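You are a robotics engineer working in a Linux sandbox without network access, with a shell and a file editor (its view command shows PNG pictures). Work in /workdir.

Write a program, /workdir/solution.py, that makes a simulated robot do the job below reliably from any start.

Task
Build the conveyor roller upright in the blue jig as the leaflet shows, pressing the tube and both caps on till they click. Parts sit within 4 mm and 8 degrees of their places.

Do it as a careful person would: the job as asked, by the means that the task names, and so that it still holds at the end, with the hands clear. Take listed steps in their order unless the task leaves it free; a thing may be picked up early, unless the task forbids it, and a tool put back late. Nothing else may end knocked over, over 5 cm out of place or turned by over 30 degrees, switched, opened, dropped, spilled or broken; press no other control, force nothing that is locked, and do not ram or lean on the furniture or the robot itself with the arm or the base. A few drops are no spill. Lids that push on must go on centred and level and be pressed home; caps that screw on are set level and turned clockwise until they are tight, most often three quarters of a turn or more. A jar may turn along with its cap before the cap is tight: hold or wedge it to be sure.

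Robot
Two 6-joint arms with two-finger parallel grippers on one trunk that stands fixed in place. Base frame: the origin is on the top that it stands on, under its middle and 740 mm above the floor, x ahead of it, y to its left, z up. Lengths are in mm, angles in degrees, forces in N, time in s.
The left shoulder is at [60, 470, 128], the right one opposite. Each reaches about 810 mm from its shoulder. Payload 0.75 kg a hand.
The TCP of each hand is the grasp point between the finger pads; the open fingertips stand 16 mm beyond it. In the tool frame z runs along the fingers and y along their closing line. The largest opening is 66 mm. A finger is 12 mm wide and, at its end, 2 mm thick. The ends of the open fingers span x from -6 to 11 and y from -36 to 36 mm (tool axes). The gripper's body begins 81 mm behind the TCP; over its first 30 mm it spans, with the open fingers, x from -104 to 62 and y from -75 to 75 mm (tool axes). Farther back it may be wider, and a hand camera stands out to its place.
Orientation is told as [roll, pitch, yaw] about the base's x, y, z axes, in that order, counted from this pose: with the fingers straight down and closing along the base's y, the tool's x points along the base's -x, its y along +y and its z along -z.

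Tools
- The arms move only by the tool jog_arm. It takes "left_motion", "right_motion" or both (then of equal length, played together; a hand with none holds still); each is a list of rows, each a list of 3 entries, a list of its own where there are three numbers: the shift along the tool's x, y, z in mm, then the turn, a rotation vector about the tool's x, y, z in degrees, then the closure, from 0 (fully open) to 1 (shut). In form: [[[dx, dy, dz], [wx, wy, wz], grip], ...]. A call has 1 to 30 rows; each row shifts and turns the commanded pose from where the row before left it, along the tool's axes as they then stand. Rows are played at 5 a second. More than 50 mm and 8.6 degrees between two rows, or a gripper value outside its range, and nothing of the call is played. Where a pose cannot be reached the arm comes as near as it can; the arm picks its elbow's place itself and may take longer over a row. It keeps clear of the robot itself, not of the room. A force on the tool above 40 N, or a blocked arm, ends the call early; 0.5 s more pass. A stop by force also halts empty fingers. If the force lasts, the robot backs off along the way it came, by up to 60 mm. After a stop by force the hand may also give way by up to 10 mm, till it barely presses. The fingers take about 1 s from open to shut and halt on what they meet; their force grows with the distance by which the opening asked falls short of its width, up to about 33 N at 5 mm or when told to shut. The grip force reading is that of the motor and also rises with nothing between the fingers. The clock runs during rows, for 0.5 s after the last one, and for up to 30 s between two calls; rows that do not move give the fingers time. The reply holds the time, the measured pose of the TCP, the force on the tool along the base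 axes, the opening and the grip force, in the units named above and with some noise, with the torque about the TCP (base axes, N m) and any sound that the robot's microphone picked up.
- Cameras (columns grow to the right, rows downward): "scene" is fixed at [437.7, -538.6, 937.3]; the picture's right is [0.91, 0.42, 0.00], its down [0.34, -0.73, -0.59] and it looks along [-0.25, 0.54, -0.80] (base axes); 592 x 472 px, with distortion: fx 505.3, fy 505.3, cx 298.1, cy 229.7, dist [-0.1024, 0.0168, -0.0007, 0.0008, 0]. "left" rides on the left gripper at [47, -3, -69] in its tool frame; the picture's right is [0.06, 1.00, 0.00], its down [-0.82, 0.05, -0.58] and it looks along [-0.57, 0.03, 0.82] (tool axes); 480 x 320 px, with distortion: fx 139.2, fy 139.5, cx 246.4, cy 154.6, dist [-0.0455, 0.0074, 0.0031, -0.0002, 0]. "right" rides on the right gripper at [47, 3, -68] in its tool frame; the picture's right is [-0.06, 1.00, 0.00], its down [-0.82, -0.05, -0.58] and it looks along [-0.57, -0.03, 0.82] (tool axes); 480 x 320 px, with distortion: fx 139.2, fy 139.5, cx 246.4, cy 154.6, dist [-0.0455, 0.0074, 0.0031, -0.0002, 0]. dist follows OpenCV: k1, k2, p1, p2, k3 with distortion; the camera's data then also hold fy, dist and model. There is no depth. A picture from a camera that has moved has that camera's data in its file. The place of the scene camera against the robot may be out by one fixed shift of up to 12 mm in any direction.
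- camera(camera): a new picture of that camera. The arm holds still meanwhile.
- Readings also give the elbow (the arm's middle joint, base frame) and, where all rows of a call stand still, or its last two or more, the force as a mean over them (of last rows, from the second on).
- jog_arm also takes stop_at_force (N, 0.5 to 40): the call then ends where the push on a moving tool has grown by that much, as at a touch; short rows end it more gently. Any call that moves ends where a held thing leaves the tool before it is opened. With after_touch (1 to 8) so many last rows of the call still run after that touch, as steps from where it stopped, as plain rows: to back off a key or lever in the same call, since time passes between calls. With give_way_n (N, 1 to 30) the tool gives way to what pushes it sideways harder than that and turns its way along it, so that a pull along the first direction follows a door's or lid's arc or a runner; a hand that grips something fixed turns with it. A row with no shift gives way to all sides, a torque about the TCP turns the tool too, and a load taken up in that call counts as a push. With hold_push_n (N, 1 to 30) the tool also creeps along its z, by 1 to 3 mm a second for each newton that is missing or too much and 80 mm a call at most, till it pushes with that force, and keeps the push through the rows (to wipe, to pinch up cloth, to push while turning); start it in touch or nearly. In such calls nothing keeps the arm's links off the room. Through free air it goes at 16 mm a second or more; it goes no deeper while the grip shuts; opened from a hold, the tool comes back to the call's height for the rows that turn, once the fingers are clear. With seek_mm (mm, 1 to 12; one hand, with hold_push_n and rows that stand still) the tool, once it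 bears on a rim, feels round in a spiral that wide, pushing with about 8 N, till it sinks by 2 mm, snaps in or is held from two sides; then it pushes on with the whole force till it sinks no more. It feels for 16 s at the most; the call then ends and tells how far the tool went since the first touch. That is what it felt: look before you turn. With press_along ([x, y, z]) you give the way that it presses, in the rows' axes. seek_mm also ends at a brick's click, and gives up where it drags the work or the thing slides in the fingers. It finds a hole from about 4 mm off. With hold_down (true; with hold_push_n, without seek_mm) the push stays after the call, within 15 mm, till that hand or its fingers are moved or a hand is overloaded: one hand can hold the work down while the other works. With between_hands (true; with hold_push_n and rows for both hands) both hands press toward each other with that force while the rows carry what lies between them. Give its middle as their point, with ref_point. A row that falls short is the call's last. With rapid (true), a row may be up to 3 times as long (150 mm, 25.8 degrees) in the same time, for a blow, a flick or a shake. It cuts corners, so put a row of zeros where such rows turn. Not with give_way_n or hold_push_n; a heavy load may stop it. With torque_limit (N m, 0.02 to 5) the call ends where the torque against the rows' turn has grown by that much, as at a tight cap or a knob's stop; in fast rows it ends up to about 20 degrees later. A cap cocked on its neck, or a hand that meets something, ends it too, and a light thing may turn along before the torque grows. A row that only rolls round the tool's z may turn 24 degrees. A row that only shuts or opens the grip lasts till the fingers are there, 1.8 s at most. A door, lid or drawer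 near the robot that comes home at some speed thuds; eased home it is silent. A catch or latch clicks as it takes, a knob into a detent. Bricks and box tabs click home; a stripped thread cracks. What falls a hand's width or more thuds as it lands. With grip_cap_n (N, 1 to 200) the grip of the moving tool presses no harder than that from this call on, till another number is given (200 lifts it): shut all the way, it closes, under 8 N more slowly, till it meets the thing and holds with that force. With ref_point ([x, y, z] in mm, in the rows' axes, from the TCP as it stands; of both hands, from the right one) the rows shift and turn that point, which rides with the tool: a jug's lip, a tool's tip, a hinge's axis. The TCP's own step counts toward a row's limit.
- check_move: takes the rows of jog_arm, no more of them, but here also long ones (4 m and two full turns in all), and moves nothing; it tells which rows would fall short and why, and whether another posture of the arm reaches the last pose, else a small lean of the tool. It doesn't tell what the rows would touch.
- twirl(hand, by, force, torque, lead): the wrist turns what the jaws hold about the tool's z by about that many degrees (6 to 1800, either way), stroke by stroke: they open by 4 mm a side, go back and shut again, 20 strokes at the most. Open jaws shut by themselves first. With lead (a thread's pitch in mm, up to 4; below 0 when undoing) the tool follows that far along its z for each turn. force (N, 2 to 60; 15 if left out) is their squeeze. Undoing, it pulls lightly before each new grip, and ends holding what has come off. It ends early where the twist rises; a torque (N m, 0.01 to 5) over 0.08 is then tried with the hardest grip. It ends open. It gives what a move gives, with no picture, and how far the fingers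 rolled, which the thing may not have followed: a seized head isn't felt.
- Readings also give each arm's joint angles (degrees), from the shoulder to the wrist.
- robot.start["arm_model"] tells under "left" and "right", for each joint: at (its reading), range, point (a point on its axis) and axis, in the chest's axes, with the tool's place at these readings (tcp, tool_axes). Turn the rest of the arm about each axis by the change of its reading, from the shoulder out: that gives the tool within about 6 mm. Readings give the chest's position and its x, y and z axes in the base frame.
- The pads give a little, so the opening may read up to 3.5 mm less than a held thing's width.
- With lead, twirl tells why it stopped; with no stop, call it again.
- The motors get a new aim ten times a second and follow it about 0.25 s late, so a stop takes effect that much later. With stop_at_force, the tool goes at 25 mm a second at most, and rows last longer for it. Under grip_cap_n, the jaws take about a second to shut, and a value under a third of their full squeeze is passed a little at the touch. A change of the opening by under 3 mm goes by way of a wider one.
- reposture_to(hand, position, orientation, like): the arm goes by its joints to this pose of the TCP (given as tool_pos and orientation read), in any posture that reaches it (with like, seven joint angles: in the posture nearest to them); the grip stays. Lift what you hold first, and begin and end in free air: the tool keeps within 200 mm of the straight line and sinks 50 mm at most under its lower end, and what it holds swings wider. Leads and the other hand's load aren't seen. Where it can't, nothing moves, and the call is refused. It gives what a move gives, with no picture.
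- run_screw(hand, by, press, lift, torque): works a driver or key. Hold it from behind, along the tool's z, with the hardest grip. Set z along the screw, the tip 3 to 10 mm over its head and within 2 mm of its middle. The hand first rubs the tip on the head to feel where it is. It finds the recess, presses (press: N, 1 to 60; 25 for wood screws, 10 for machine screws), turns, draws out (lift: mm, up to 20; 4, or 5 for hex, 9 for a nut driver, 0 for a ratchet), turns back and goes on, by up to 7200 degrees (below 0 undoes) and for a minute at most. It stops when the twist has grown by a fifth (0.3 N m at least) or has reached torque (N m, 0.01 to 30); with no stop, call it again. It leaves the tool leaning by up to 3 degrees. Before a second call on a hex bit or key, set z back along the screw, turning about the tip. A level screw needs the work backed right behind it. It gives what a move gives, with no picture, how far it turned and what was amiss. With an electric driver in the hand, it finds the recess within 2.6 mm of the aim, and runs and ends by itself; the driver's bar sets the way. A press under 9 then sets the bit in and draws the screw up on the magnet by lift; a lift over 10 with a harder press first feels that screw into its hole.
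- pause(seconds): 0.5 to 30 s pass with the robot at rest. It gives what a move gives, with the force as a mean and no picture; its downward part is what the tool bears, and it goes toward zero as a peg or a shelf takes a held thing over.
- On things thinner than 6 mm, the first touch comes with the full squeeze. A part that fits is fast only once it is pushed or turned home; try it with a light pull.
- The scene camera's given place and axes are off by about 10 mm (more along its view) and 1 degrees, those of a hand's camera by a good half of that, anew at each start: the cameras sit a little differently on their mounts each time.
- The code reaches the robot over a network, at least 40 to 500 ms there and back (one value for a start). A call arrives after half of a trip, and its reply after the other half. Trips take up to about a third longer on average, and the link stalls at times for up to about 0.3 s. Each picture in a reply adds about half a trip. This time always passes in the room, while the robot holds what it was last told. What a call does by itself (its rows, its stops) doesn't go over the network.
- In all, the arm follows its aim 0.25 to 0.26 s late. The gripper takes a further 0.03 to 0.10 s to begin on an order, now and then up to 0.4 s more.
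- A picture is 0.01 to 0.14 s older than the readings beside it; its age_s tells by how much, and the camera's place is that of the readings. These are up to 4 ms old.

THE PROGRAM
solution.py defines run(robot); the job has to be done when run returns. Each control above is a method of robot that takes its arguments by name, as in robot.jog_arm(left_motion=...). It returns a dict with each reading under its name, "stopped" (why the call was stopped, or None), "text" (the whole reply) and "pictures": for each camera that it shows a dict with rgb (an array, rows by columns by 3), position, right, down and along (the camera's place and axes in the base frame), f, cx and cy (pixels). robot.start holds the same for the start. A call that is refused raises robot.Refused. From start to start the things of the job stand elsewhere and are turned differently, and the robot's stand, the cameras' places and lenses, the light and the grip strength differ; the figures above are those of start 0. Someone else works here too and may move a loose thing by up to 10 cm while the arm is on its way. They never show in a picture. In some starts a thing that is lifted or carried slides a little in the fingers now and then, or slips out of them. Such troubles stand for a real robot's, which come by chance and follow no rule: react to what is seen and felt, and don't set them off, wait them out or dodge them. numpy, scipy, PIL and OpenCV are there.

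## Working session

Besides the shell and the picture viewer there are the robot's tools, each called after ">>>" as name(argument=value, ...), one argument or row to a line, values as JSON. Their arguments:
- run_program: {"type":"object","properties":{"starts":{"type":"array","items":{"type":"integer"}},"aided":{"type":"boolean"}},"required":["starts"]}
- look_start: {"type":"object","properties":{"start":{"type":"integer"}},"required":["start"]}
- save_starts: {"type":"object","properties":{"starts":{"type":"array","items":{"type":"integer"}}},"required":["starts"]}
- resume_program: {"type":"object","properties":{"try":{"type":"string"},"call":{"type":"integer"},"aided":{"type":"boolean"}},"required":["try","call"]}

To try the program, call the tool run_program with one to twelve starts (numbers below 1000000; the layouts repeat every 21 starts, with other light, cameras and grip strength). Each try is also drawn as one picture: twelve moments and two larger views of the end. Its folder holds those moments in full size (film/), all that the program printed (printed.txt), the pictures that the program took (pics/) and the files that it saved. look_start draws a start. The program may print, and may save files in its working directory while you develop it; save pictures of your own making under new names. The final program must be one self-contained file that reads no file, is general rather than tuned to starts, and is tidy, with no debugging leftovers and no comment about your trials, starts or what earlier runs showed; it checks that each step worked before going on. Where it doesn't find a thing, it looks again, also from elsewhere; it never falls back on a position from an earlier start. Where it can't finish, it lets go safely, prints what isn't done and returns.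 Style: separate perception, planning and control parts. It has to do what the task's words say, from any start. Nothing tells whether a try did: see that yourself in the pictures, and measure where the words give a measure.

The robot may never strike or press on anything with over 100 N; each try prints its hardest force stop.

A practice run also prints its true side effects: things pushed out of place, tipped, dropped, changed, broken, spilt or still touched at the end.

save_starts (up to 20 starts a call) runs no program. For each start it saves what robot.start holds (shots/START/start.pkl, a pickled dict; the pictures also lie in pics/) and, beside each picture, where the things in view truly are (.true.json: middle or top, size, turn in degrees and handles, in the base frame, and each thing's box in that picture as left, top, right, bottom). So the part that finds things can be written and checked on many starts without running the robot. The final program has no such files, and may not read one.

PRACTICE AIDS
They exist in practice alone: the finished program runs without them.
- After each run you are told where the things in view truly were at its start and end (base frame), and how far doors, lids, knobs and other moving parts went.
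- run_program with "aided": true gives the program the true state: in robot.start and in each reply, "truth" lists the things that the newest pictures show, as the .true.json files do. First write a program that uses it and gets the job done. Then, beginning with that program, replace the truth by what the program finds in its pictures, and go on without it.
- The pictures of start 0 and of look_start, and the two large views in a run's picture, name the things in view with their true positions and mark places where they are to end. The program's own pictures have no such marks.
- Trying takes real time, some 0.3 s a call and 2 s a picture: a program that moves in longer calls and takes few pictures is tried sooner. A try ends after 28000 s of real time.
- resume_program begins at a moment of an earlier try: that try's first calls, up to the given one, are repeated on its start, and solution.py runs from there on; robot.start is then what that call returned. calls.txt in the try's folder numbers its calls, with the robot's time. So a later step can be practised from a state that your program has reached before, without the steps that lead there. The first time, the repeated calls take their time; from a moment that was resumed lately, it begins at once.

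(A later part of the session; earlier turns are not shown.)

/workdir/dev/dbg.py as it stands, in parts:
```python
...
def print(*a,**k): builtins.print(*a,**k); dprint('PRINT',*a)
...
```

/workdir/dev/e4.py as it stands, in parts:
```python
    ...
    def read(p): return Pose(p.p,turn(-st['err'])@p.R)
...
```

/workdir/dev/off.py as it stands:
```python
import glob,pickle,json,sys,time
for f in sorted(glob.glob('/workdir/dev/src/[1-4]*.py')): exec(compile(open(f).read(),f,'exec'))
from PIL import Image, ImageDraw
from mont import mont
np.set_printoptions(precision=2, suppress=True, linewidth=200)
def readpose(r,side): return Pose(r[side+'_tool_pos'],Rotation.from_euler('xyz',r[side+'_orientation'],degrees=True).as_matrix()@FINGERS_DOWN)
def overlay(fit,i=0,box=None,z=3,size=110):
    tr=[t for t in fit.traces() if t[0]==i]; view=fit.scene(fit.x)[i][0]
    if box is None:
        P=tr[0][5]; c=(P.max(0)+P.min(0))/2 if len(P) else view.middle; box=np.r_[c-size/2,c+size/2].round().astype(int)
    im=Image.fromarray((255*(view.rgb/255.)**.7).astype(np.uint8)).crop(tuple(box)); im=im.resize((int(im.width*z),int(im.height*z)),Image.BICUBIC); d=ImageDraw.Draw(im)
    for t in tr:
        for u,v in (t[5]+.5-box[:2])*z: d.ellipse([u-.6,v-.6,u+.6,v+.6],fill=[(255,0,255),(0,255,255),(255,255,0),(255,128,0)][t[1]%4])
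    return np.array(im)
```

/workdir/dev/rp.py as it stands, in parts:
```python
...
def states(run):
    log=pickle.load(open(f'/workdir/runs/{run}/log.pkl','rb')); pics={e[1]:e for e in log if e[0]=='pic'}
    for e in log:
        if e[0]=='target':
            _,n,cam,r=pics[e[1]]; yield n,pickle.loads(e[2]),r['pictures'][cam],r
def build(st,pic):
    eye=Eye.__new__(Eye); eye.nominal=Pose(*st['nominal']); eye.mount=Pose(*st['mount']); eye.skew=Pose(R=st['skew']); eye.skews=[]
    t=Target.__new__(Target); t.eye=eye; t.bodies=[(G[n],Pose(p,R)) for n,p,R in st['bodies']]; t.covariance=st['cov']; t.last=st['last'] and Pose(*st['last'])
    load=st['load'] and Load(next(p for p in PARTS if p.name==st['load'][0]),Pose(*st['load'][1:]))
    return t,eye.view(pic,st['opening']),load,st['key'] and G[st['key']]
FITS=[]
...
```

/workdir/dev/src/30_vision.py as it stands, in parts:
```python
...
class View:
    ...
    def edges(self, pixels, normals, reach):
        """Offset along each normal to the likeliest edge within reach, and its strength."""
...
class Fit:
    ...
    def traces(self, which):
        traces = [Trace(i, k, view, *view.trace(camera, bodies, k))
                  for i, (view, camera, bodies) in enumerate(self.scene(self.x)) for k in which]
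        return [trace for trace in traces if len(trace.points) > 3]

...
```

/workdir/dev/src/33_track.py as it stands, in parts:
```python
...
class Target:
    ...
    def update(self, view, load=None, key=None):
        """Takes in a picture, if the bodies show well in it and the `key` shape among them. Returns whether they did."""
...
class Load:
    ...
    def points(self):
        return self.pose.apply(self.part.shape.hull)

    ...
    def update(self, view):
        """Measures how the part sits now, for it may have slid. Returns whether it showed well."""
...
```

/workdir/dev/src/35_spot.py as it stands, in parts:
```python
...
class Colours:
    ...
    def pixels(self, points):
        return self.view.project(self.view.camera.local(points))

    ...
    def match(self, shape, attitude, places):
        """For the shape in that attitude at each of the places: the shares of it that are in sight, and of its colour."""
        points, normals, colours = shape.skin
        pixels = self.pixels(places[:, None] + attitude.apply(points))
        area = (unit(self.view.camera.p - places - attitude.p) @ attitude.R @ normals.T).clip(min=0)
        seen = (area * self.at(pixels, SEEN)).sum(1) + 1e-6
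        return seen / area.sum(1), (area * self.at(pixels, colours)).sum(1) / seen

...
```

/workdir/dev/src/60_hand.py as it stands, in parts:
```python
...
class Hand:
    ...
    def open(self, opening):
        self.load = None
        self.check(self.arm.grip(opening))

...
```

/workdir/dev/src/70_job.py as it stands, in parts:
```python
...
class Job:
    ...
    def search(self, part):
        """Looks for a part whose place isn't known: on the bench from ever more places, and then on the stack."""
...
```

View /tmp/m.png

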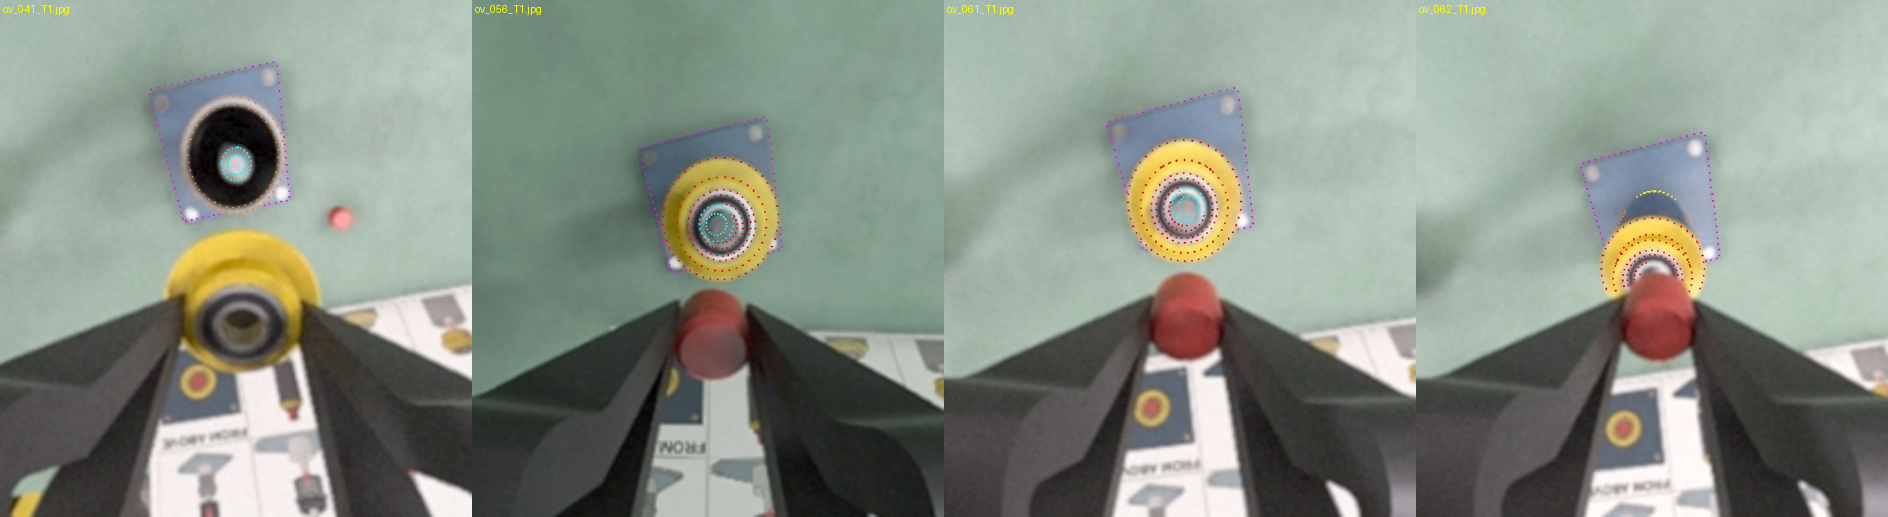

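```bash
cd /workdir/dev; cat > t18.py <<'EOF'
from rp import *
import collections
S=collections.defaultdict(list)
for run in ['013_start%d'%i for i in (2,3,4,5,6,8,9,10,12,14)]:
    for n,st,pic,r in states(run):
        names=[b[0] for b in st['bodies']]
        if 'SPINDLE' not in names or not st['key']: continue
        t,view,load,key=build(st,pic); FITS.clear(); ok=t.update(view,load,key); f=FITS[0]
        k=names.index('SPINDLE'); tr=[x for x in f.traces([k])]
        if not tr: continue
        tr=tr[0]; off,stg=view.edges(tr.pixels,tr.normals,1.75)
        c=tr.pixels[tr.points[:,2]>192].mean(0); sign=np.sign(((tr.pixels-c)*tr.normals).sum(1))
        rad=np.hypot(*tr.points[:,:2].T); z=tr.points[:,2]
        for name,m in (('inner',(rad<4)&(z>194)),('outer',(rad>5)&(z>192)),('side',z<192)):
            if m.any(): S[(names[0],len(names),name)].append((m.sum(),((stg>4)&(abs(off)<.7))[m].mean(),np.median((off*sign)[m]),np.median(stg[m])))
for k in sorted(S): a=np.array(S[k]); print(k,len(a),'n',a[:,0].mean().round(),'good',np.percentile(a[:,1],[10,50,90]),'off',np.percentile(a[:,2],[10,50,90]),'str',np.percentile(a[:,3],[10,50,90]))
EOF
time python t18.py
```

```text
('HOLDER', 2, 'inner') 30 n 20.0 good [0.15 0.32 0.72] off [-0.35 -0.1   0.71] str [ 3.01 20.46 60.44]
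('HOLDER', 2, 'outer') 30 n 21.0 good [0.17 0.32 0.67] off [-0.64 -0.01  0.46] str [ 2.03 18.67 42.87]
('HOLDER', 2, 'side') 30 n 34.0 good [0.12 0.59 0.82] off [-0.36 -0.08  0.34] str [27.5  36.27 48.45]
('JIG', 2, 'inner') 30 n 20.0 good [0.15 0.43 0.86] off [-0.08  0.07  0.88] str [ 4.1  11.62 38.87]
('JIG', 2, 'outer') 30 n 23.0 good [0.17 0.33 0.91] off [-0.42  0.02  0.46] str [ 4.77 14.24 32.57]
('JIG', 2, 'side') 28 n 19.0 good [0.13 0.5  0.9 ] off [-0.51  0.02  0.7 ] str [ 8.69 41.17 62.8 ]
('JIG', 3, 'inner') 30 n 20.0 good [0.25 0.45 0.91] off [-0.19  0.08  0.77] str [10.73 22.92 36.73]
('JIG', 3, 'outer') 30 n 23.0 good [0.13 0.47 0.92] off [-0.57  0.03  0.67] str [10.06 24.08 32.96]
('JIG', 3, 'side') 26 n 13.0 good [0.18 0.53 0.94] off [-0.52  0.03  0.92] str [ 9.7  16.78 37.07]
('JIG', 4, 'inner') 32 n 20.0 good [0.2  0.53 1.  ] off [-0.09  0.23  0.68] str [ 9.71 29.06 55.19]
('JIG', 4, 'outer') 32 n 23.0 good [0.13 0.41 0.69] off [-0.06  0.51  0.95] str [ 11.31  71.35 104.75]
('JIG', 4, 'side') 25 n 4.0 good [0.1  0.5  0.65] off [-0.89  0.57  0.98] str [ 20.19  69.45 108.37]
('JIG', 5, 'inner') 68 n 20.0 good [0.25 0.6  0.92] off [-0.22  0.09  0.66] str [12.54 25.6  50.14]
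('JIG', 5, 'outer') 68 n 23.0 good [0.35 0.57 0.83] off [-0.16  0.13  0.62] str [19.43 30.5  58.76]
('JIG', 5, 'side') 58 n 3.0 good [0.  0.5 1. ] off [-0.23  0.47  1.12] str [24.62 39.07 56.27]
('JIG', 6, 'inner') 5 n 20.0 good [0.   0.   0.11] off [-0.79 -0.35  0.24] str [2.24 2.44 2.73]
('JIG', 6, 'outer') 5 n 23.0 good [0.09 0.17 0.34] off [0.   0.57 0.95] str [2.25 3.96 8.91]
real	1m34.283s
user	2m2.717s
sys	0m2.454s
```

```bash
cd /workdir/dev; sed -i 's/k=names.index(.SPINDLE.); tr=/f.x=f.x*(not ok); k=names.index("SPINDLE"); tr=/' t18.py; time python t18.py
```

```text
('HOLDER', 2, 'inner') 30 n 20.0 good [0.79 1.   1.  ] off [-0.17 -0.03  0.11] str [19.65 45.4  67.58]
('HOLDER', 2, 'outer') 30 n 21.0 good [0.52 0.78 0.92] off [-0.17  0.06  0.21] str [17.12 27.27 54.73]
('HOLDER', 2, 'side') 30 n 33.0 good [0.7  0.8  0.88] off [-0.26 -0.07  0.01] str [30.22 37.35 47.72]
('JIG', 2, 'inner') 30 n 20.0 good [0.7 0.9 1. ] off [-0.16 -0.    0.13] str [ 8.98 25.67 46.82]
('JIG', 2, 'outer') 30 n 23.0 good [0.6  0.83 0.96] off [-0.09  0.05  0.17] str [15.81 22.02 40.78]
('JIG', 2, 'side') 27 n 18.0 good [0.5  0.84 1.  ] off [-0.25 -0.01  0.47] str [29.2  44.37 63.55]
('JIG', 3, 'inner') 30 n 20.0 good [0.54 0.9  1.  ] off [-0.28 -0.05  0.18] str [12.71 27.56 39.15]
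('JIG', 3, 'outer') 30 n 23.0 good [0.65 0.83 1.  ] off [-0.14  0.1   0.23] str [18.04 26.22 37.36]
('JIG', 3, 'side') 24 n 13.0 good [0.38 0.77 1.  ] off [-0.23 -0.07  0.4 ] str [ 8.89 20.08 34.31]
('JIG', 4, 'inner') 32 n 20.0 good [0.65 0.93 1.  ] off [-0.07  0.08  0.42] str [20.01 35.69 58.  ]
('JIG', 4, 'outer') 32 n 23.0 good [0.17 0.63 0.99] off [0.09 0.62 0.89] str [ 46.25  91.79 108.03]
('JIG', 4, 'side') 25 n 4.0 good [0.2  0.75 1.  ] off [0.18 0.5  0.82] str [ 47.09  80.56 112.29]
('JIG', 5, 'inner') 68 n 20.0 good [0.3 0.8 1. ] off [-0.17 -0.04  0.56] str [12.02 24.74 55.33]
('JIG', 5, 'outer') 68 n 23.0 good [0.47 0.74 0.87] off [-0.14  0.1   0.54] str [20.74 30.4  59.74]
('JIG', 5, 'side') 58 n 2.0 good [0.  0.5 1. ] off [-0.69  0.32  1.07] str [20.26 38.28 55.79]
real	1m32.657s
user	2m0.959s
sys	0m2.380s
```

```bash
cd /workdir/runs; sed -n 401,427p 013_start6/debug.txt | cut -c1-240; grep -n -B3 -A3 " c252 " 013_start9/debug.txt | cut -c1-200; grep -n -B22 "missed the yellow" 013_start5/debug.txt | cut -c1-220 | head -70
```

```text
== fetch red cap left real 564 truth ([367.0, 216.0, 10.0], 0)
  plan ('left', 0.0, array([368.8, 213.3,  22. , -30. ,   0. ]), None, 0) pose [366.2 214.8   0. ] [0. 0. 1.]
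   grip 43.0 -> 42.9 0.1
      follow t400.9 c316 p [234.7 201.6 248.5] err [ 0.8 -0.2 -1.5] [ 0.3  0.2 -0. ] F [-3.5  5.2 -4.2] w 42.9
      follow t403.8 c317 p [369.9 213.5 248.2] err [ 1.1  0.2 -1.8] [0.2 0.  0.2] F [-7.5  6.4 -5.4] w 42.9
      follow t405.9 c318 p [369.4 211.7  99. ] err [ 0.6 -1.6  2. ] [-0.2  0.2 -0. ] F [1.1 0.2 2.7] w 42.9
  pic56 target True d [-2.8  5.1 -1.2] yaw -0.0 dskew [ 0.4  0.1 -0. ] own [] sup [84] [46] skew [-3.3 -0.8 -2.9] base [363.1 217.5  -1.2]
 - grasp None
      grasp t408.1 c320 p [366.4 216.6  44. ] err [0.7 0.6 0.2] [-0.   0.2  0.3] F [ 1.4 -1.3  3.6] w 42.9
  pic57 target True d [ 3.5  0.5 -1.9] yaw 0.0 dskew [-0.8 -0.9  0. ] own [] sup [75] [48] skew [-4.1 -1.7 -2.8] base [366.7 218.   -3.1]
      settle t409.3 c322 p [369.7 217.2  41.2] err [ 0.4  0.7 -0.7] [-0.   0.  -0.2] F [-6.5  4.2 -0.4] w 42.9
      lower t410.2 c323 p [368.5 216.8  33.7] err [-0.8  0.3 -0.1] [-0.1 -0.1 -0.2] F [ 1.6 -0.2  3.5] w 42.9
      lower t411.1 c324 p [368.8 216.8  26.1] err [-0.5  0.3 -0.2] [ 0.2  0.1 -0. ] F [-1.2  0.3  1.9] w 42.9
      lower t412.1 c325 p [369.6 216.2  19.2] err [ 0.3 -0.3  0.3] [ 0.  -0.   0.1] F [ 1.1 -1.2  3.6] w 42.9
  pic58 target True d [-0.   0.2  0.8] yaw 0.0 dskew [ 0.2  0.  -0. ] own [] sup [57] [50] skew [-4.4 -0.5 -2.9] base [369.  217.8  -5.6]
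  pic58 target True d [ 2.4 -0.2 -2.5] yaw -0.0 dskew [-0.3  1.2 -0. ] own [] sup [70] [50] skew [-4.4 -0.5 -2.9] base [369.  217.8  -5.6]
      settle t413.4 c327 p [369.8 216.7  18.3] err [-1.8  0.4  1.9] [ 0.  -0.   0.3] F [ 1.6 -1.5  5.2] w 42.9
      settle t414.3 c328 p [369.8 216.6  18.4] err [-1.8  0.3  2. ] [-0.2 -0.   0.2] F [-9.4  5.5  7.1] w 42.9
      settle t415.2 c329 p [370.1 216.5  18.3] err [-1.5  0.2  1.9] [-0.1  0.1  0.2] F [-14.2   8.5  10.5] w 42.8
      settle t416.1 c330 p [370.2 216.4  18.2] err [-1.4  0.1  1.8] [0.1 0.1 0.5] F [-18.4  11.2  17.9] w 42.7
      settle t417.0 c331 p [370.2 216.3  18.1] err [-1.4 -0.   1.7] [0.1 0.1 0.5] F [-14.6   9.2  23.4] w 42.9
      relax t417.9 c332 p [370.3 216.3  18.3] err [0.1 0.  0.2] [0.1 0.1 0.1] F [-8.2  5.4  3.3] w 42.9
   grip 0 -> 19.4 33.0
      lift t420.3 c334 p [374.1 214.2  33. ] err [ 3.2 -2.2  6.6] [-0.7 -1.1 -0. ] F [-1.5  0.3 -4.1] w 19.9 foot [373.  214.8   9.1]
      lift t421.8 c335 p [372.9 215.7  65.2] err [ 2.  -0.7  1.8] [-0.1 -0.3 -0.1] F [-0.4  0.3 -4.2] w 19.4 foot [371.5 216.6  41.3]
  pic59 load True (array([ 0.8,  0.2, -1.2, -0. , -1.7, -0. ]), 86, 30) H [ 2.1  0.2 22.6] slant -2.0 truth ([371.0, 217.0, 57.0], 1)
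== deliver red cap left real 589 truth ([371.0, 217.0, 57.0], 1)
304-      lower t270.4 c249 p [525.1 153.7  20.5] err [-0.8  0.7 -0.7] [0.2 0.3 0.3] F [ 2.6 -1.1  3.3] w 42.4
305-  pic44 target True d [ 2.3  1.1 -0.1] yaw -0.0 dskew [ 0.8 -1.3  0.2] own [] sup [85] [48] skew [-2.  -2.2 -1.7] base [525.5 151.4  -1. ]
306-      settle t271.3 c251 p [530.2 153.7  24.8] err [ 2.  -0.3  3.7] [-0.3 -0.4  0.2] F [-11.3   7.5  -0.2] w 42.4
307:      settle t272.4 c252 p [526.9 155.5  18.4] err [-1.3  1.5 -2.7] [ 0.2  0.6 -0.1] F [ 7.3 -4.3 10.4] w 42.4
308-      settle t273.2 c253 p [532.  151.   27.3] err [ 3.8 -3.   6.2] [-0.5 -1.1 -0.1] F [-5.2  3.6 -2.8] w 42.4
309-      settle t274.0 c254 p [526.  153.5  19.4] err [-2.2 -0.5 -1.7] [0.2 0.3 0.1] F [ 3.9 -1.9  0.8] w 42.4
310-      settle t274.8 c255 p [529.5 152.   24.8] err [ 1.3 -2.   3.7] [-0.3 -0.4  0.1] F [-5.6  3.2  0. ] w 42.4
284-      rise t290.5 c235 p [  34.6 -128.3  246.8] err [-0.2 -0.3  0.7] [-0.1 -0.   0.1] F [ 1.1 -4.2 -3.5] w 66.0
285-== search yellow cap right real 415 truth ([52.0, -139.0, 14.0], 0)
286-== fetch yellow cap right real 416 truth ([52.0, -139.0, 14.0], 0)
287-  plan ('left', 6.1, array([  69.9, -149.7,   36.8,  -75. ,   20. ]), None, 0) pose [  70. -150.    0.] [0. 0. 1.]
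288-      follow t295.9 c237 p [  36.5 -181.4  305. ] err [-2.  -0.6  5. ] [ 0.6 -0.2  0.3] F [-0.3  5.2  4.1] w 66.0
289-      follow t300.7 c238 p [ 350.4 -468.9  336.6] err [0.4 1.1 6.6] [ 0.8 -1.1  0.2] F [-3.9 -1.  -5.5] w 66.0
290-      follow t301.9 c239 p [ 353.  -471.1  326.1] err [ 3.  -1.1 -3.9] [ 0.1  0.4 -0.5] F [-5.   0.5 -5.9] w 66.0
291-   grip 66.0 -> 66.0 0.1
292-      follow t312.4 c242 p [ 69.9 -30.9 247.9] err [ 1.9 -1.  -2.1] [ 0.2 -0.1  0.2] F [ 0.7  8.7 -4.8] w 66.0
293-      follow t315.6 c243 p [  71.4 -147.4  109.2] err [ 1.5  2.3 -2.6] [ 0.3  0.  -0.1] F [ 0.  15.5 -2.1] w 66.0
294-  pic42 target True d [-1.2 -1.8 -3.5] yaw 0.0 dskew [-0.2  0.5  0.1] own [] sup [85] [227] skew [ 1.4 -0.1 -0.1] base [  56.3 -136.8   -3.5]
295- - grasp None
296-      grasp t318.1 c245 p [  56.6 -136.8   42. ] err [ 0.4 -0.2 -9. ] [ 1.  -0.2  0.3] F [-0.5 -9.7  0.1] w 66.0
297-  pic43 target True d [-0.9  0.1  0.5] yaw -0.0 dskew [ 0.   0.3 -0.1] own [] sup [73] [229] skew [ 1.4  0.2 -0.2] base [  55.4 -136.7   -3. ]
298-      settle t319.2 c247 p [  54.8 -136.    38.6] err [ -0.5   0.5 -12.8] [ 1.3 -0.1 -0.2] F [ -1.3 -14.7  -1.6] w 66.0
299-      settle t320.3 c248 p [  55.1 -135.7   54.1] err [-0.2  0.8  2.7] [-0.3  0.   0.2] F [ -1.4 -14.3  -0.9] w 66.0
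300-      lower t321.1 c249 p [  55.4 -139.5   49.8] err [ 0.1 -3.   2.5] [-0.4  0.1 -0.4] F [-0.1 11.4  0.6] w 66.0
301-      lower t321.8 c250 p [  55.9 -138.4   42.4] err [ 0.6 -1.9  1.9] [-0.3  0.2  0.2] F [ 1.  -1.5  2.5] w 66.0
302-      lower t322.6 c251 p [  55.3 -135.8   32.4] err [-0.   0.7 -1.3] [-0.1 -0.1 -0.1] F [ 0.  -2.4  2.9] w 66.0
303-  pic44 target True d [ 0.2 -0.1 -0.2] yaw -0.0 dskew [ 0.1  0.1 -0. ] own [] sup [72] [232] skew [ 1.5  0.3 -0.3] base [  55.6 -136.8   -3.2]
304-      relax t323.5 c253 p [  55.  -134.4   30.6] err [-0.3  1.4 -1.8] [0.5 0.1 0.1] F [-0.3  1.5 -0.7] w 66.0
305-   grip 0 -> 42.3 21.7
306:PRINT Trying again: the fingers missed the yellow cap.
307-      relax t326.0 c255 p [  55.  -135.9   33.1] err [ 0.  -0.1  0. ] [0. 0. 0.] F [ 0.4 -6.2  0.5] w 42.3
308-   grip 66.0 -> 66.0 0.1
309-      rise t330.2 c257 p [  54.  -132.8  200.2] err [-0.8  3.1 -2.7] [ 0.4  0.1 -0.1] F [ 1.4 14.9 -5.6] w 66.0
310-== fetch yellow cap left real 453 truth ([61.0, -141.0, 14.0], 0)
311-  plan ('left', 4.1, array([  56. , -137.3,   33. , -120. ,   15. ]), None, 0) pose [  56.3 -136.8   -3.5] [-0.  0.  1.]
312-   grip 66.0 -> 66.0 0.1
313-      follow t333.9 c259 p [ 53.8 -29.3 252.3] err [-1.2  0.7  2.3] [-0.1  0.   0. ] F [  0.3 -10.6   4.4] w 66.0
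314-      follow t336.7 c260 p [ 57.6 -27.8 249.6] err [ 0.9  2.2 -0.4] [ 0.3 -0.2  0.2] F [-0.8 10.2 -5.1] w 66.0
315-      follow t340.0 c261 p [  58.3 -137.7  106.2] err [ 2.3 -0.4 -1.8] [0.2 0.  0. ] F [-0.2 15.7 -3.7] w 66.0
316-  pic45 target True d [-1.6 -3.7 -4.4] yaw 0.0 dskew [-0.4 -0.6  0. ] own [] sup [82] [230] skew [ 1.1 -1.1 -0.2] base [  65.9 -138.7   -4.4]
317- - grasp None
318-      grasp t342.1 c263 p [  63.9 -138.9   49.2] err [-1.7  0.3 -0.6] [-0.   0.1 -0.1] F [-0.1 -3.2  2. ] w 66.0
319-  pic46 target True d [-0.3  0.1  0.5] yaw -0.0 dskew [ 0.  -0.1 -0. ] own [] sup [87] [229] skew [ 1.1 -1.2 -0.2] base [  65.6 -138.7   -3.9]
320-      lower t343.2 c265 p [  66.  -139.8   41.4] err [ 0.7 -0.6  0.5] [-0.1 -0.2  0.3] F [ 0.  -2.4  3.1] w 66.0
321-      lower t344.1 c266 p [  64.3 -139.3   32.3] err [-1.  -0.1 -0.3] [ 0.2  0.2 -0.3] F [ 0.6 -3.3  3.1] w 66.0
322-  pic47 target True d [-0.2  0.4 -0.2] yaw -0.0 dskew [-0.   0.1  0. ] own [] sup [82] [228] skew [ 1.1 -1.1 -0.2] base [  65.4 -138.2   -4.1]
323-      relax t345.1 c268 p [  64.3 -138.5   30.3] err [ 0.   0.8 -2. ] [ 0.2 -0.1 -0.1] F [ 0.9 -7.9  0.4] w 66.0
324-   grip 0 -> 48.1 21.6
325:PRINT Trying again: the fingers missed the yellow cap.
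```

```bash
cd /workdir/runs; python - <<'EOF'
import glob,re,collections,numpy as np
seat=dict(tube=74,yellow=160,red=191,spindle=12)
S=collections.defaultdict(list); G=collections.defaultdict(list)
for f in sorted(glob.glob('01[23]*/debug.txt')):
    L=open(f).read().split('\n'); part=None; base=None; bs=[]
    for i,l in enumerate(L):
        m=re.match(r'== (deliver|fetch) (\w+)',l)
        if m: part=m.group(2); mode=m.group(1); bs=[]
        m=re.search(r'target True.*base \[(.*?)\]',l)
        if m:
            base=np.array(m.group(1).split(),float)
            if not bs or bs[-1]!=base[2]: bs.append(base[2])
        if 'grip 0 ->' in l and mode=='fetch': G[part].append(bs)
        if 'heard snap' in l and 'start0' not in f:
            m=re.search(r'foot \[(.*?)\]',L[i+1])
            if m: S[part].append(round(float(m.group(1).split()[2])-base[2]-seat[part],1))
for k,v in S.items(): print(k,[float(x) for x in v])
for k,v in G.items(): print(k,[[float(y) for y in x] for x in v])
EOF
cat ../dev/fstat.py
```

```text
tube [-1.3, 4.1, -1.2, -1.3, -0.1, 4.9, 0.6, -0.3, 5.0, 6.5, 0.9, -1.6]
yellow [3.2, 2.0, 0.7, 3.2, 1.7, 2.2, 1.8, 4.1, 2.3, 3.7, 2.0, 2.8]
red [-1.1, -1.5, -3.1, -3.8, -2.0, -5.4, -5.4, -3.4, -4.1, -4.6, -4.8]
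spindle [[2.5, 1.1, 1.4], [0.7, 0.3, 0.8], [-0.5, -1.8, -1.3], [-0.4, -1.1, 0.0], [-0.3, -0.4, 1.7], [-0.2, 0.8, 0.3], [-4.8, 6.7, 12.4], [6.9, 8.6, 8.2], [7.6, 12.8, 11.1], [2.6, 6.5, 8.3], [0.7, -1.6, 4.1], [24.1, 17.0, 16.2], [31.4, 24.9, 22.7], [29.4, 22.8, 24.9], [195.1, 200.3, 198.2], [1.5, 0.7, 1.1], [-0.7, -0.0, 0.1], [0.5, -0.2, 0.1], [0.2, 0.1, 1.4], [0.6, 0.7, 2.4], [-1.0, -0.8, 0.8], [1.0, 2.6, 0.9], [1.7, 0.1, 0.2], [-21.1, -23.1], [-1.7, -2.2, 0.1], [1.1, 0.9, 1.4]]
pulley [[0.6, 0.4], [0.3, 0.6, 0.5], [-1.5, -1.7, -1.8], [1.5, 1.6, 2.0], [1.9, 1.8, 1.7], [0.0, 0.8, 1.1], [4.1], [1.4, 1.9], [1.1, 0.8, 1.0], [1.6, 2.1, 2.0], [-0.1, 0.4], [1.2, 0.9], [-2.2, -2.3], [1.3, 1.5, 1.8]]
tube [[-1.2, 0.0, 0.6], [-0.1, 1.3, 2.3], [-0.8, 0.2, 0.7], [-0.2, 1.2, 2.0], [-5.9, -4.0, -2.9], [0.8, 1.7, 2.9], [-0.3, 1.2, 2.1], [-0.3, 1.0, 2.0], [-1.3, -0.5, -0.2], [0.2, 1.4, 2.0], [-3.5, -2.4, -1.6], [-1.2, 0.1, 1.5], [-3.6, -1.9, -1.6], [-1.4, -0.4, 0.1]]
yellow [[3.4, 3.7], [3.7, 3.6, 3.2], [0.5, 0.9, 1.1], [1.1, 0.5, 0.1], [3.2, 3.0, 2.6], [2.1, 2.9, 2.6], [2.5, 2.6, 2.5], [2.1, 1.4, 1.7], [0.0, 1.0, 0.8], [0.8, 1.3], [-4.9, -4.4], [-3.5, -3.0, -3.2], [-4.4, -3.9, -4.1], [-2.4, -2.2, -2.3], [4.2, 4.6, 4.4], [4.2, 3.8, 3.4], [-1.3, -0.9, -0.6]]
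red [[-3.6, -4.0, -2.7], [-1.5, -2.6, -2.2], [-5.3, -5.5, -4.1], [-3.8, -1.5, -0.7], [-0.6, -1.0, -0.7], [-4.7, -3.1, -2.7], [-2.7, -1.6, -1.7], [-1.8, -3.0, -2.4], [-0.3, -0.4, -0.5], [-2.2, -2.9, -2.4], [-1.2, -3.1, -5.6], [-3.8, -4.3, -4.8], [0.6, -0.9, -1.0]]
import re,sys,glob,numpy as np
np.set_printoptions(precision=1,suppress=True,linewidth=200)
for d in sys.argv[1:]:
    rows={}; phase=''
    for l in open(d+'/debug.txt'):
        if l.startswith(' - '): phase=l.split()[1]
        m=re.match(r'      (\w+) t.* err \[(.*?)\] \[.*?\] F \[(.*?)\]',l)
        if m:
            k=m[1]+('_'+phase if m[1]=='lower' else '')
            if k in('follow','grasp','lift','settle','line_up','lower_grasp','rise'): rows.setdefault(k,[]).append([float(x) for x in (m[2]+' '+m[3]).split()])
    a=np.vstack(list(rows.values()))
    print(d,'Fz',np.percentile(a[:,5],[0,1,99,100]),'Fxy',np.percentile(np.hypot(a[:,3],a[:,4]),[50,99,100]),'ez',np.percentile(a[:,2],[0,5,95,100]),'exy',np.percentile(np.hypot(a[:,0],a[:,1]),[50,95,100]))
```

```bash
cd /workdir/runs; python - <<'EOF'
import glob,re,collections,numpy as np
np.set_printoptions(precision=1,suppress=True,linewidth=200)
C=collections.Counter()
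for f in sorted(glob.glob('01[23]*/debug.txt')):
    if 'start7' in f or 'start11' in f: continue
    seq=[]; prev=None
    for l in open(f):
        m=re.match(r'      (\w+) t\S+ c(\d+) p \[(.*?)\] err \[(.*?)\] \[.*?\] F \[(.*?)\]',l)
        if not m: continue
        e=np.array(m.group(4).split(),float)
        if m.group(1)=='settle': seq.append(e); c=m.group(2); p=m.group(3)
        else:
            if seq:
                C[len(seq)]+=1
                if len(seq)>2: print(f[:-10],c,p,'|',*seq,'->',m.group(1),e)
            seq=[]
print(C)
EOF
```

```text
012_start1 162 236.6 194.6 295.9 | [-0.3  1.   1.6] [-0.  -0.9 -1.4] [1.3 0.  2.4] [ 0.9  0.2 -0.2] -> lower [-0.5  1.   1.7]
012_start1 255 405.6 273.6  20.8 | [-1.4 -0.9 -0.6] [ 1.9 -0.9  2.5] [ 1.6 -0.7  1. ] [-1.7  1.  -0.8] [ 0.3 -0.4  1. ] -> relax [ 1.  -0.6  0.6]
012_start13 58 127.   42.5 189.2 | [ 0.5 -0.3 -2.7] [-0.  -0.5 -2.9] [-0.   1.8  4.6] [0.4 0.7 2.5] [ 0.2  0.9 -0.7] -> lower [0.2 0.3 0.1]
013_start10 34   13.5 -253.9  159.1 | [ 0.6 -1.5 -0.3] [0.2 1.2 0.2] [-0.7  0.9  0.3] [-0.  -0.3  0.2] -> relax [ 0.  -0.1  0. ]
013_start12 35 489.3 444.6 157.4 | [-1.1  0.2 -2.3] [ 0.  -0.1  2.5] [1.2 0.  1.1] [-1.  -0.3  0.3] -> relax [-0.4  0.   0. ]
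013_start2 132 150.8 -48.9  91.2 | [-1.1  0.5 -3.2] [ 0.3 -1.6  0.2] [ 0.2 -0.2  2.6] [-0.8  0.1 -0.4] -> relax [ 0.1 -0.4 -0.7]
013_start3 33  305.3 -273.2  157.8 | [-0.5 -0.2  1.5] [-0.2 -0.2  1.9] [0.8 0.  0.4] -> relax [ 0.1  0.  -0.1]
013_start5 34 491.3 374.3 156.8 | [-1.   1.4  0.3] [-1.2 -1.5  1.4] [-0.9 -1.9  0.8] [ 0.4 -1.1 -0. ] -> relax [ 0.   0.4 -0.1]
013_start6 218  51.1 -98.3  38.9 | [ 0.3 -2.6  2. ] [ 0.5 -1.   1.6] [-0.6  1.3 -2.1] [ 0.3  0.1 -0.5] -> relax [ 0.3 -0.2  0.3]
013_start6 331 370.2 216.3  18.1 | [-1.8  0.4  1.9] [-1.8  0.3  2. ] [-1.5  0.2  1.9] [-1.4  0.1  1.8] [-1.4 -0.   1.7] -> relax [0.1 0.  0.2]
013_start9 255 529.5 152.   24.8 | [ 2.  -0.3  3.7] [-1.3  1.5 -2.7] [ 3.8 -3.   6.2] [-2.2 -0.5 -1.7] [ 1.3 -2.   3.7] -> relax [ 0.  -0.2  0.1]
Counter({1: 44, 2: 15, 4: 6, 5: 4, 3: 1})
```

```bash
cd /workdir/runs; grep -l "left the" 0*/printed.txt 0*/debug.txt 2>/dev/null; for f in $(grep -l "left the tool" 0*/debug.txt); do echo "=== $f"; n=$(grep -n "left the tool" $f | head -1 | cut -d: -f1); sed -n "$((n-4)),$((n+4))p" $f | cut -c1-260; done; grep -h "left the" 00[89]*/printed.txt | cut -c1-250
```

```text
012_start2/printed.txt
013_start14/printed.txt
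013_start5/printed.txt
012_start2/debug.txt
013_start14/debug.txt
013_start5/debug.txt
=== 012_start2/debug.txt
  pic26 target True d [-0.3 -0.   0.8] yaw 0.0 dskew [ 0.1  0.1 -0. ] own [] sup [89] [149] skew [-0.3 -0.1  3.4] base [152. -47.   2.]
      relax t227.5 c123 p [151.4 -48.6  89.4] err [-0.3  0.3 -1.7] [0. 0. 0.] F [ 0.4 -4.1  0.9] w 66.0
   grip 0 -> 49.7 32.9
      fetch t230.6 c125 p [151.4 -48.1  94. ] err [ 0.1  0.5 -3.4] [ 0.4  0.1 -0. ] F [ 0.6  3.7 -7.6] w 49.7 foot [151.6 -46.    6.6]
   !! jog_arm call 126 t 233.3 stopped stopped in row 5 (left hand): the held thing left the tool; the commanded pose is now the measured one heard None
   !!extra jog_arm {'stopped in row 5 (left hand)': 'the held thing left the tool; the commanded pose is now the measured one'}
PRINT Trying again: the tube left the fingers.
      relax t237.9 c129 p [150.8 -49.6 135.4] err [ 0.1  0.  -0.1] [0. 0. 0.] F [-0.7  2.8 -2.6] w 0.0
   grip 66.0 -> 66.0 0.1
=== 013_start14/debug.txt
      relax t233.2 c193 p [ 23.6 217.7  37.2] err [ 0.2  0.5 -1. ] [ 0.1  0.1 -0. ] F [-0.8  2.1 -4.2] w 65.9
   grip 0 -> 34.1 19.8
      lift t235.3 c195 p [ 23.9 216.5  46.3] err [ 0.3 -1.7  0.7] [-0.1 -0.1  0.1] F [-0.5  0.2 -6. ] w 34.9 foot [ 24.  217.5  11.7]
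   !!SLIP at [23.1, 213.8, 61.6] [354.2, -470.4, 328.0]
   !! jog_arm call 196 t 236.5 stopped stopped in row 3 (left hand): the held thing left the tool; the commanded pose is now the measured one heard None
PRINT Trying again: the yellow cap left the fingers.
      relax t239.7 c199 p [ 23.3 214.   60.4] err [-0.2  0.1  0. ] [-0.   0.1 -0.1] F [-0.6  2.1 -0.3] w 0.0
   grip 66.0 -> 65.9 0.1
      rise t244.1 c201 p [ 22.3 214.8 242.5] err [-1.   1.1 -0.5] [ 0.2  0.1 -0.3] F [ 1.4  3.2 -5. ] w 65.9
=== 013_start5/debug.txt
  pic37 load True (array([-0.1,  0. ,  1.1, -0.1, -0.6,  0. ]), 73, 209) H [11.5  0.2 34.8] slant 19.6 truth ([35.0, -153.0, 61.0], 0)
== deliver yellow cap left real 369 truth ([35.0, -153.0, 61.0], 0)
      follow t244.8 c214 p [  38.4 -150.2  127.5] err [ 0.3  0.  -2.5] [ 0.3 -0.   0.2] F [ 0.1 15.7 -3.3] w 35.0 foot [  38.3 -151.5   90.8]
   !!SLIP at [65.3, -133.3, 137.9] [347.2, -471.3, 338.9]
   !! jog_arm call 215 t 246.0 stopped stopped in row 3 (left hand): the held thing left the tool; the commanded pose is now the measured one heard None
PRINT Trying again: the yellow cap left the fingers.
      relax t249.1 c218 p [  64.2 -133.3  133.1] err [0.4 0.6 0. ] [ 0.2 -0.1  0. ] F [ 0.   7.8 -3.9] w 0.0
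   grip 66.0 -> 66.0 0.1
      rise t253.1 c220 p [  63.5 -133.1  209.5] err [-0.8  0.3  0.9] [ 0.   0.2 -0.3] F [-0.7 12.9 -4.5] w 66.0
```

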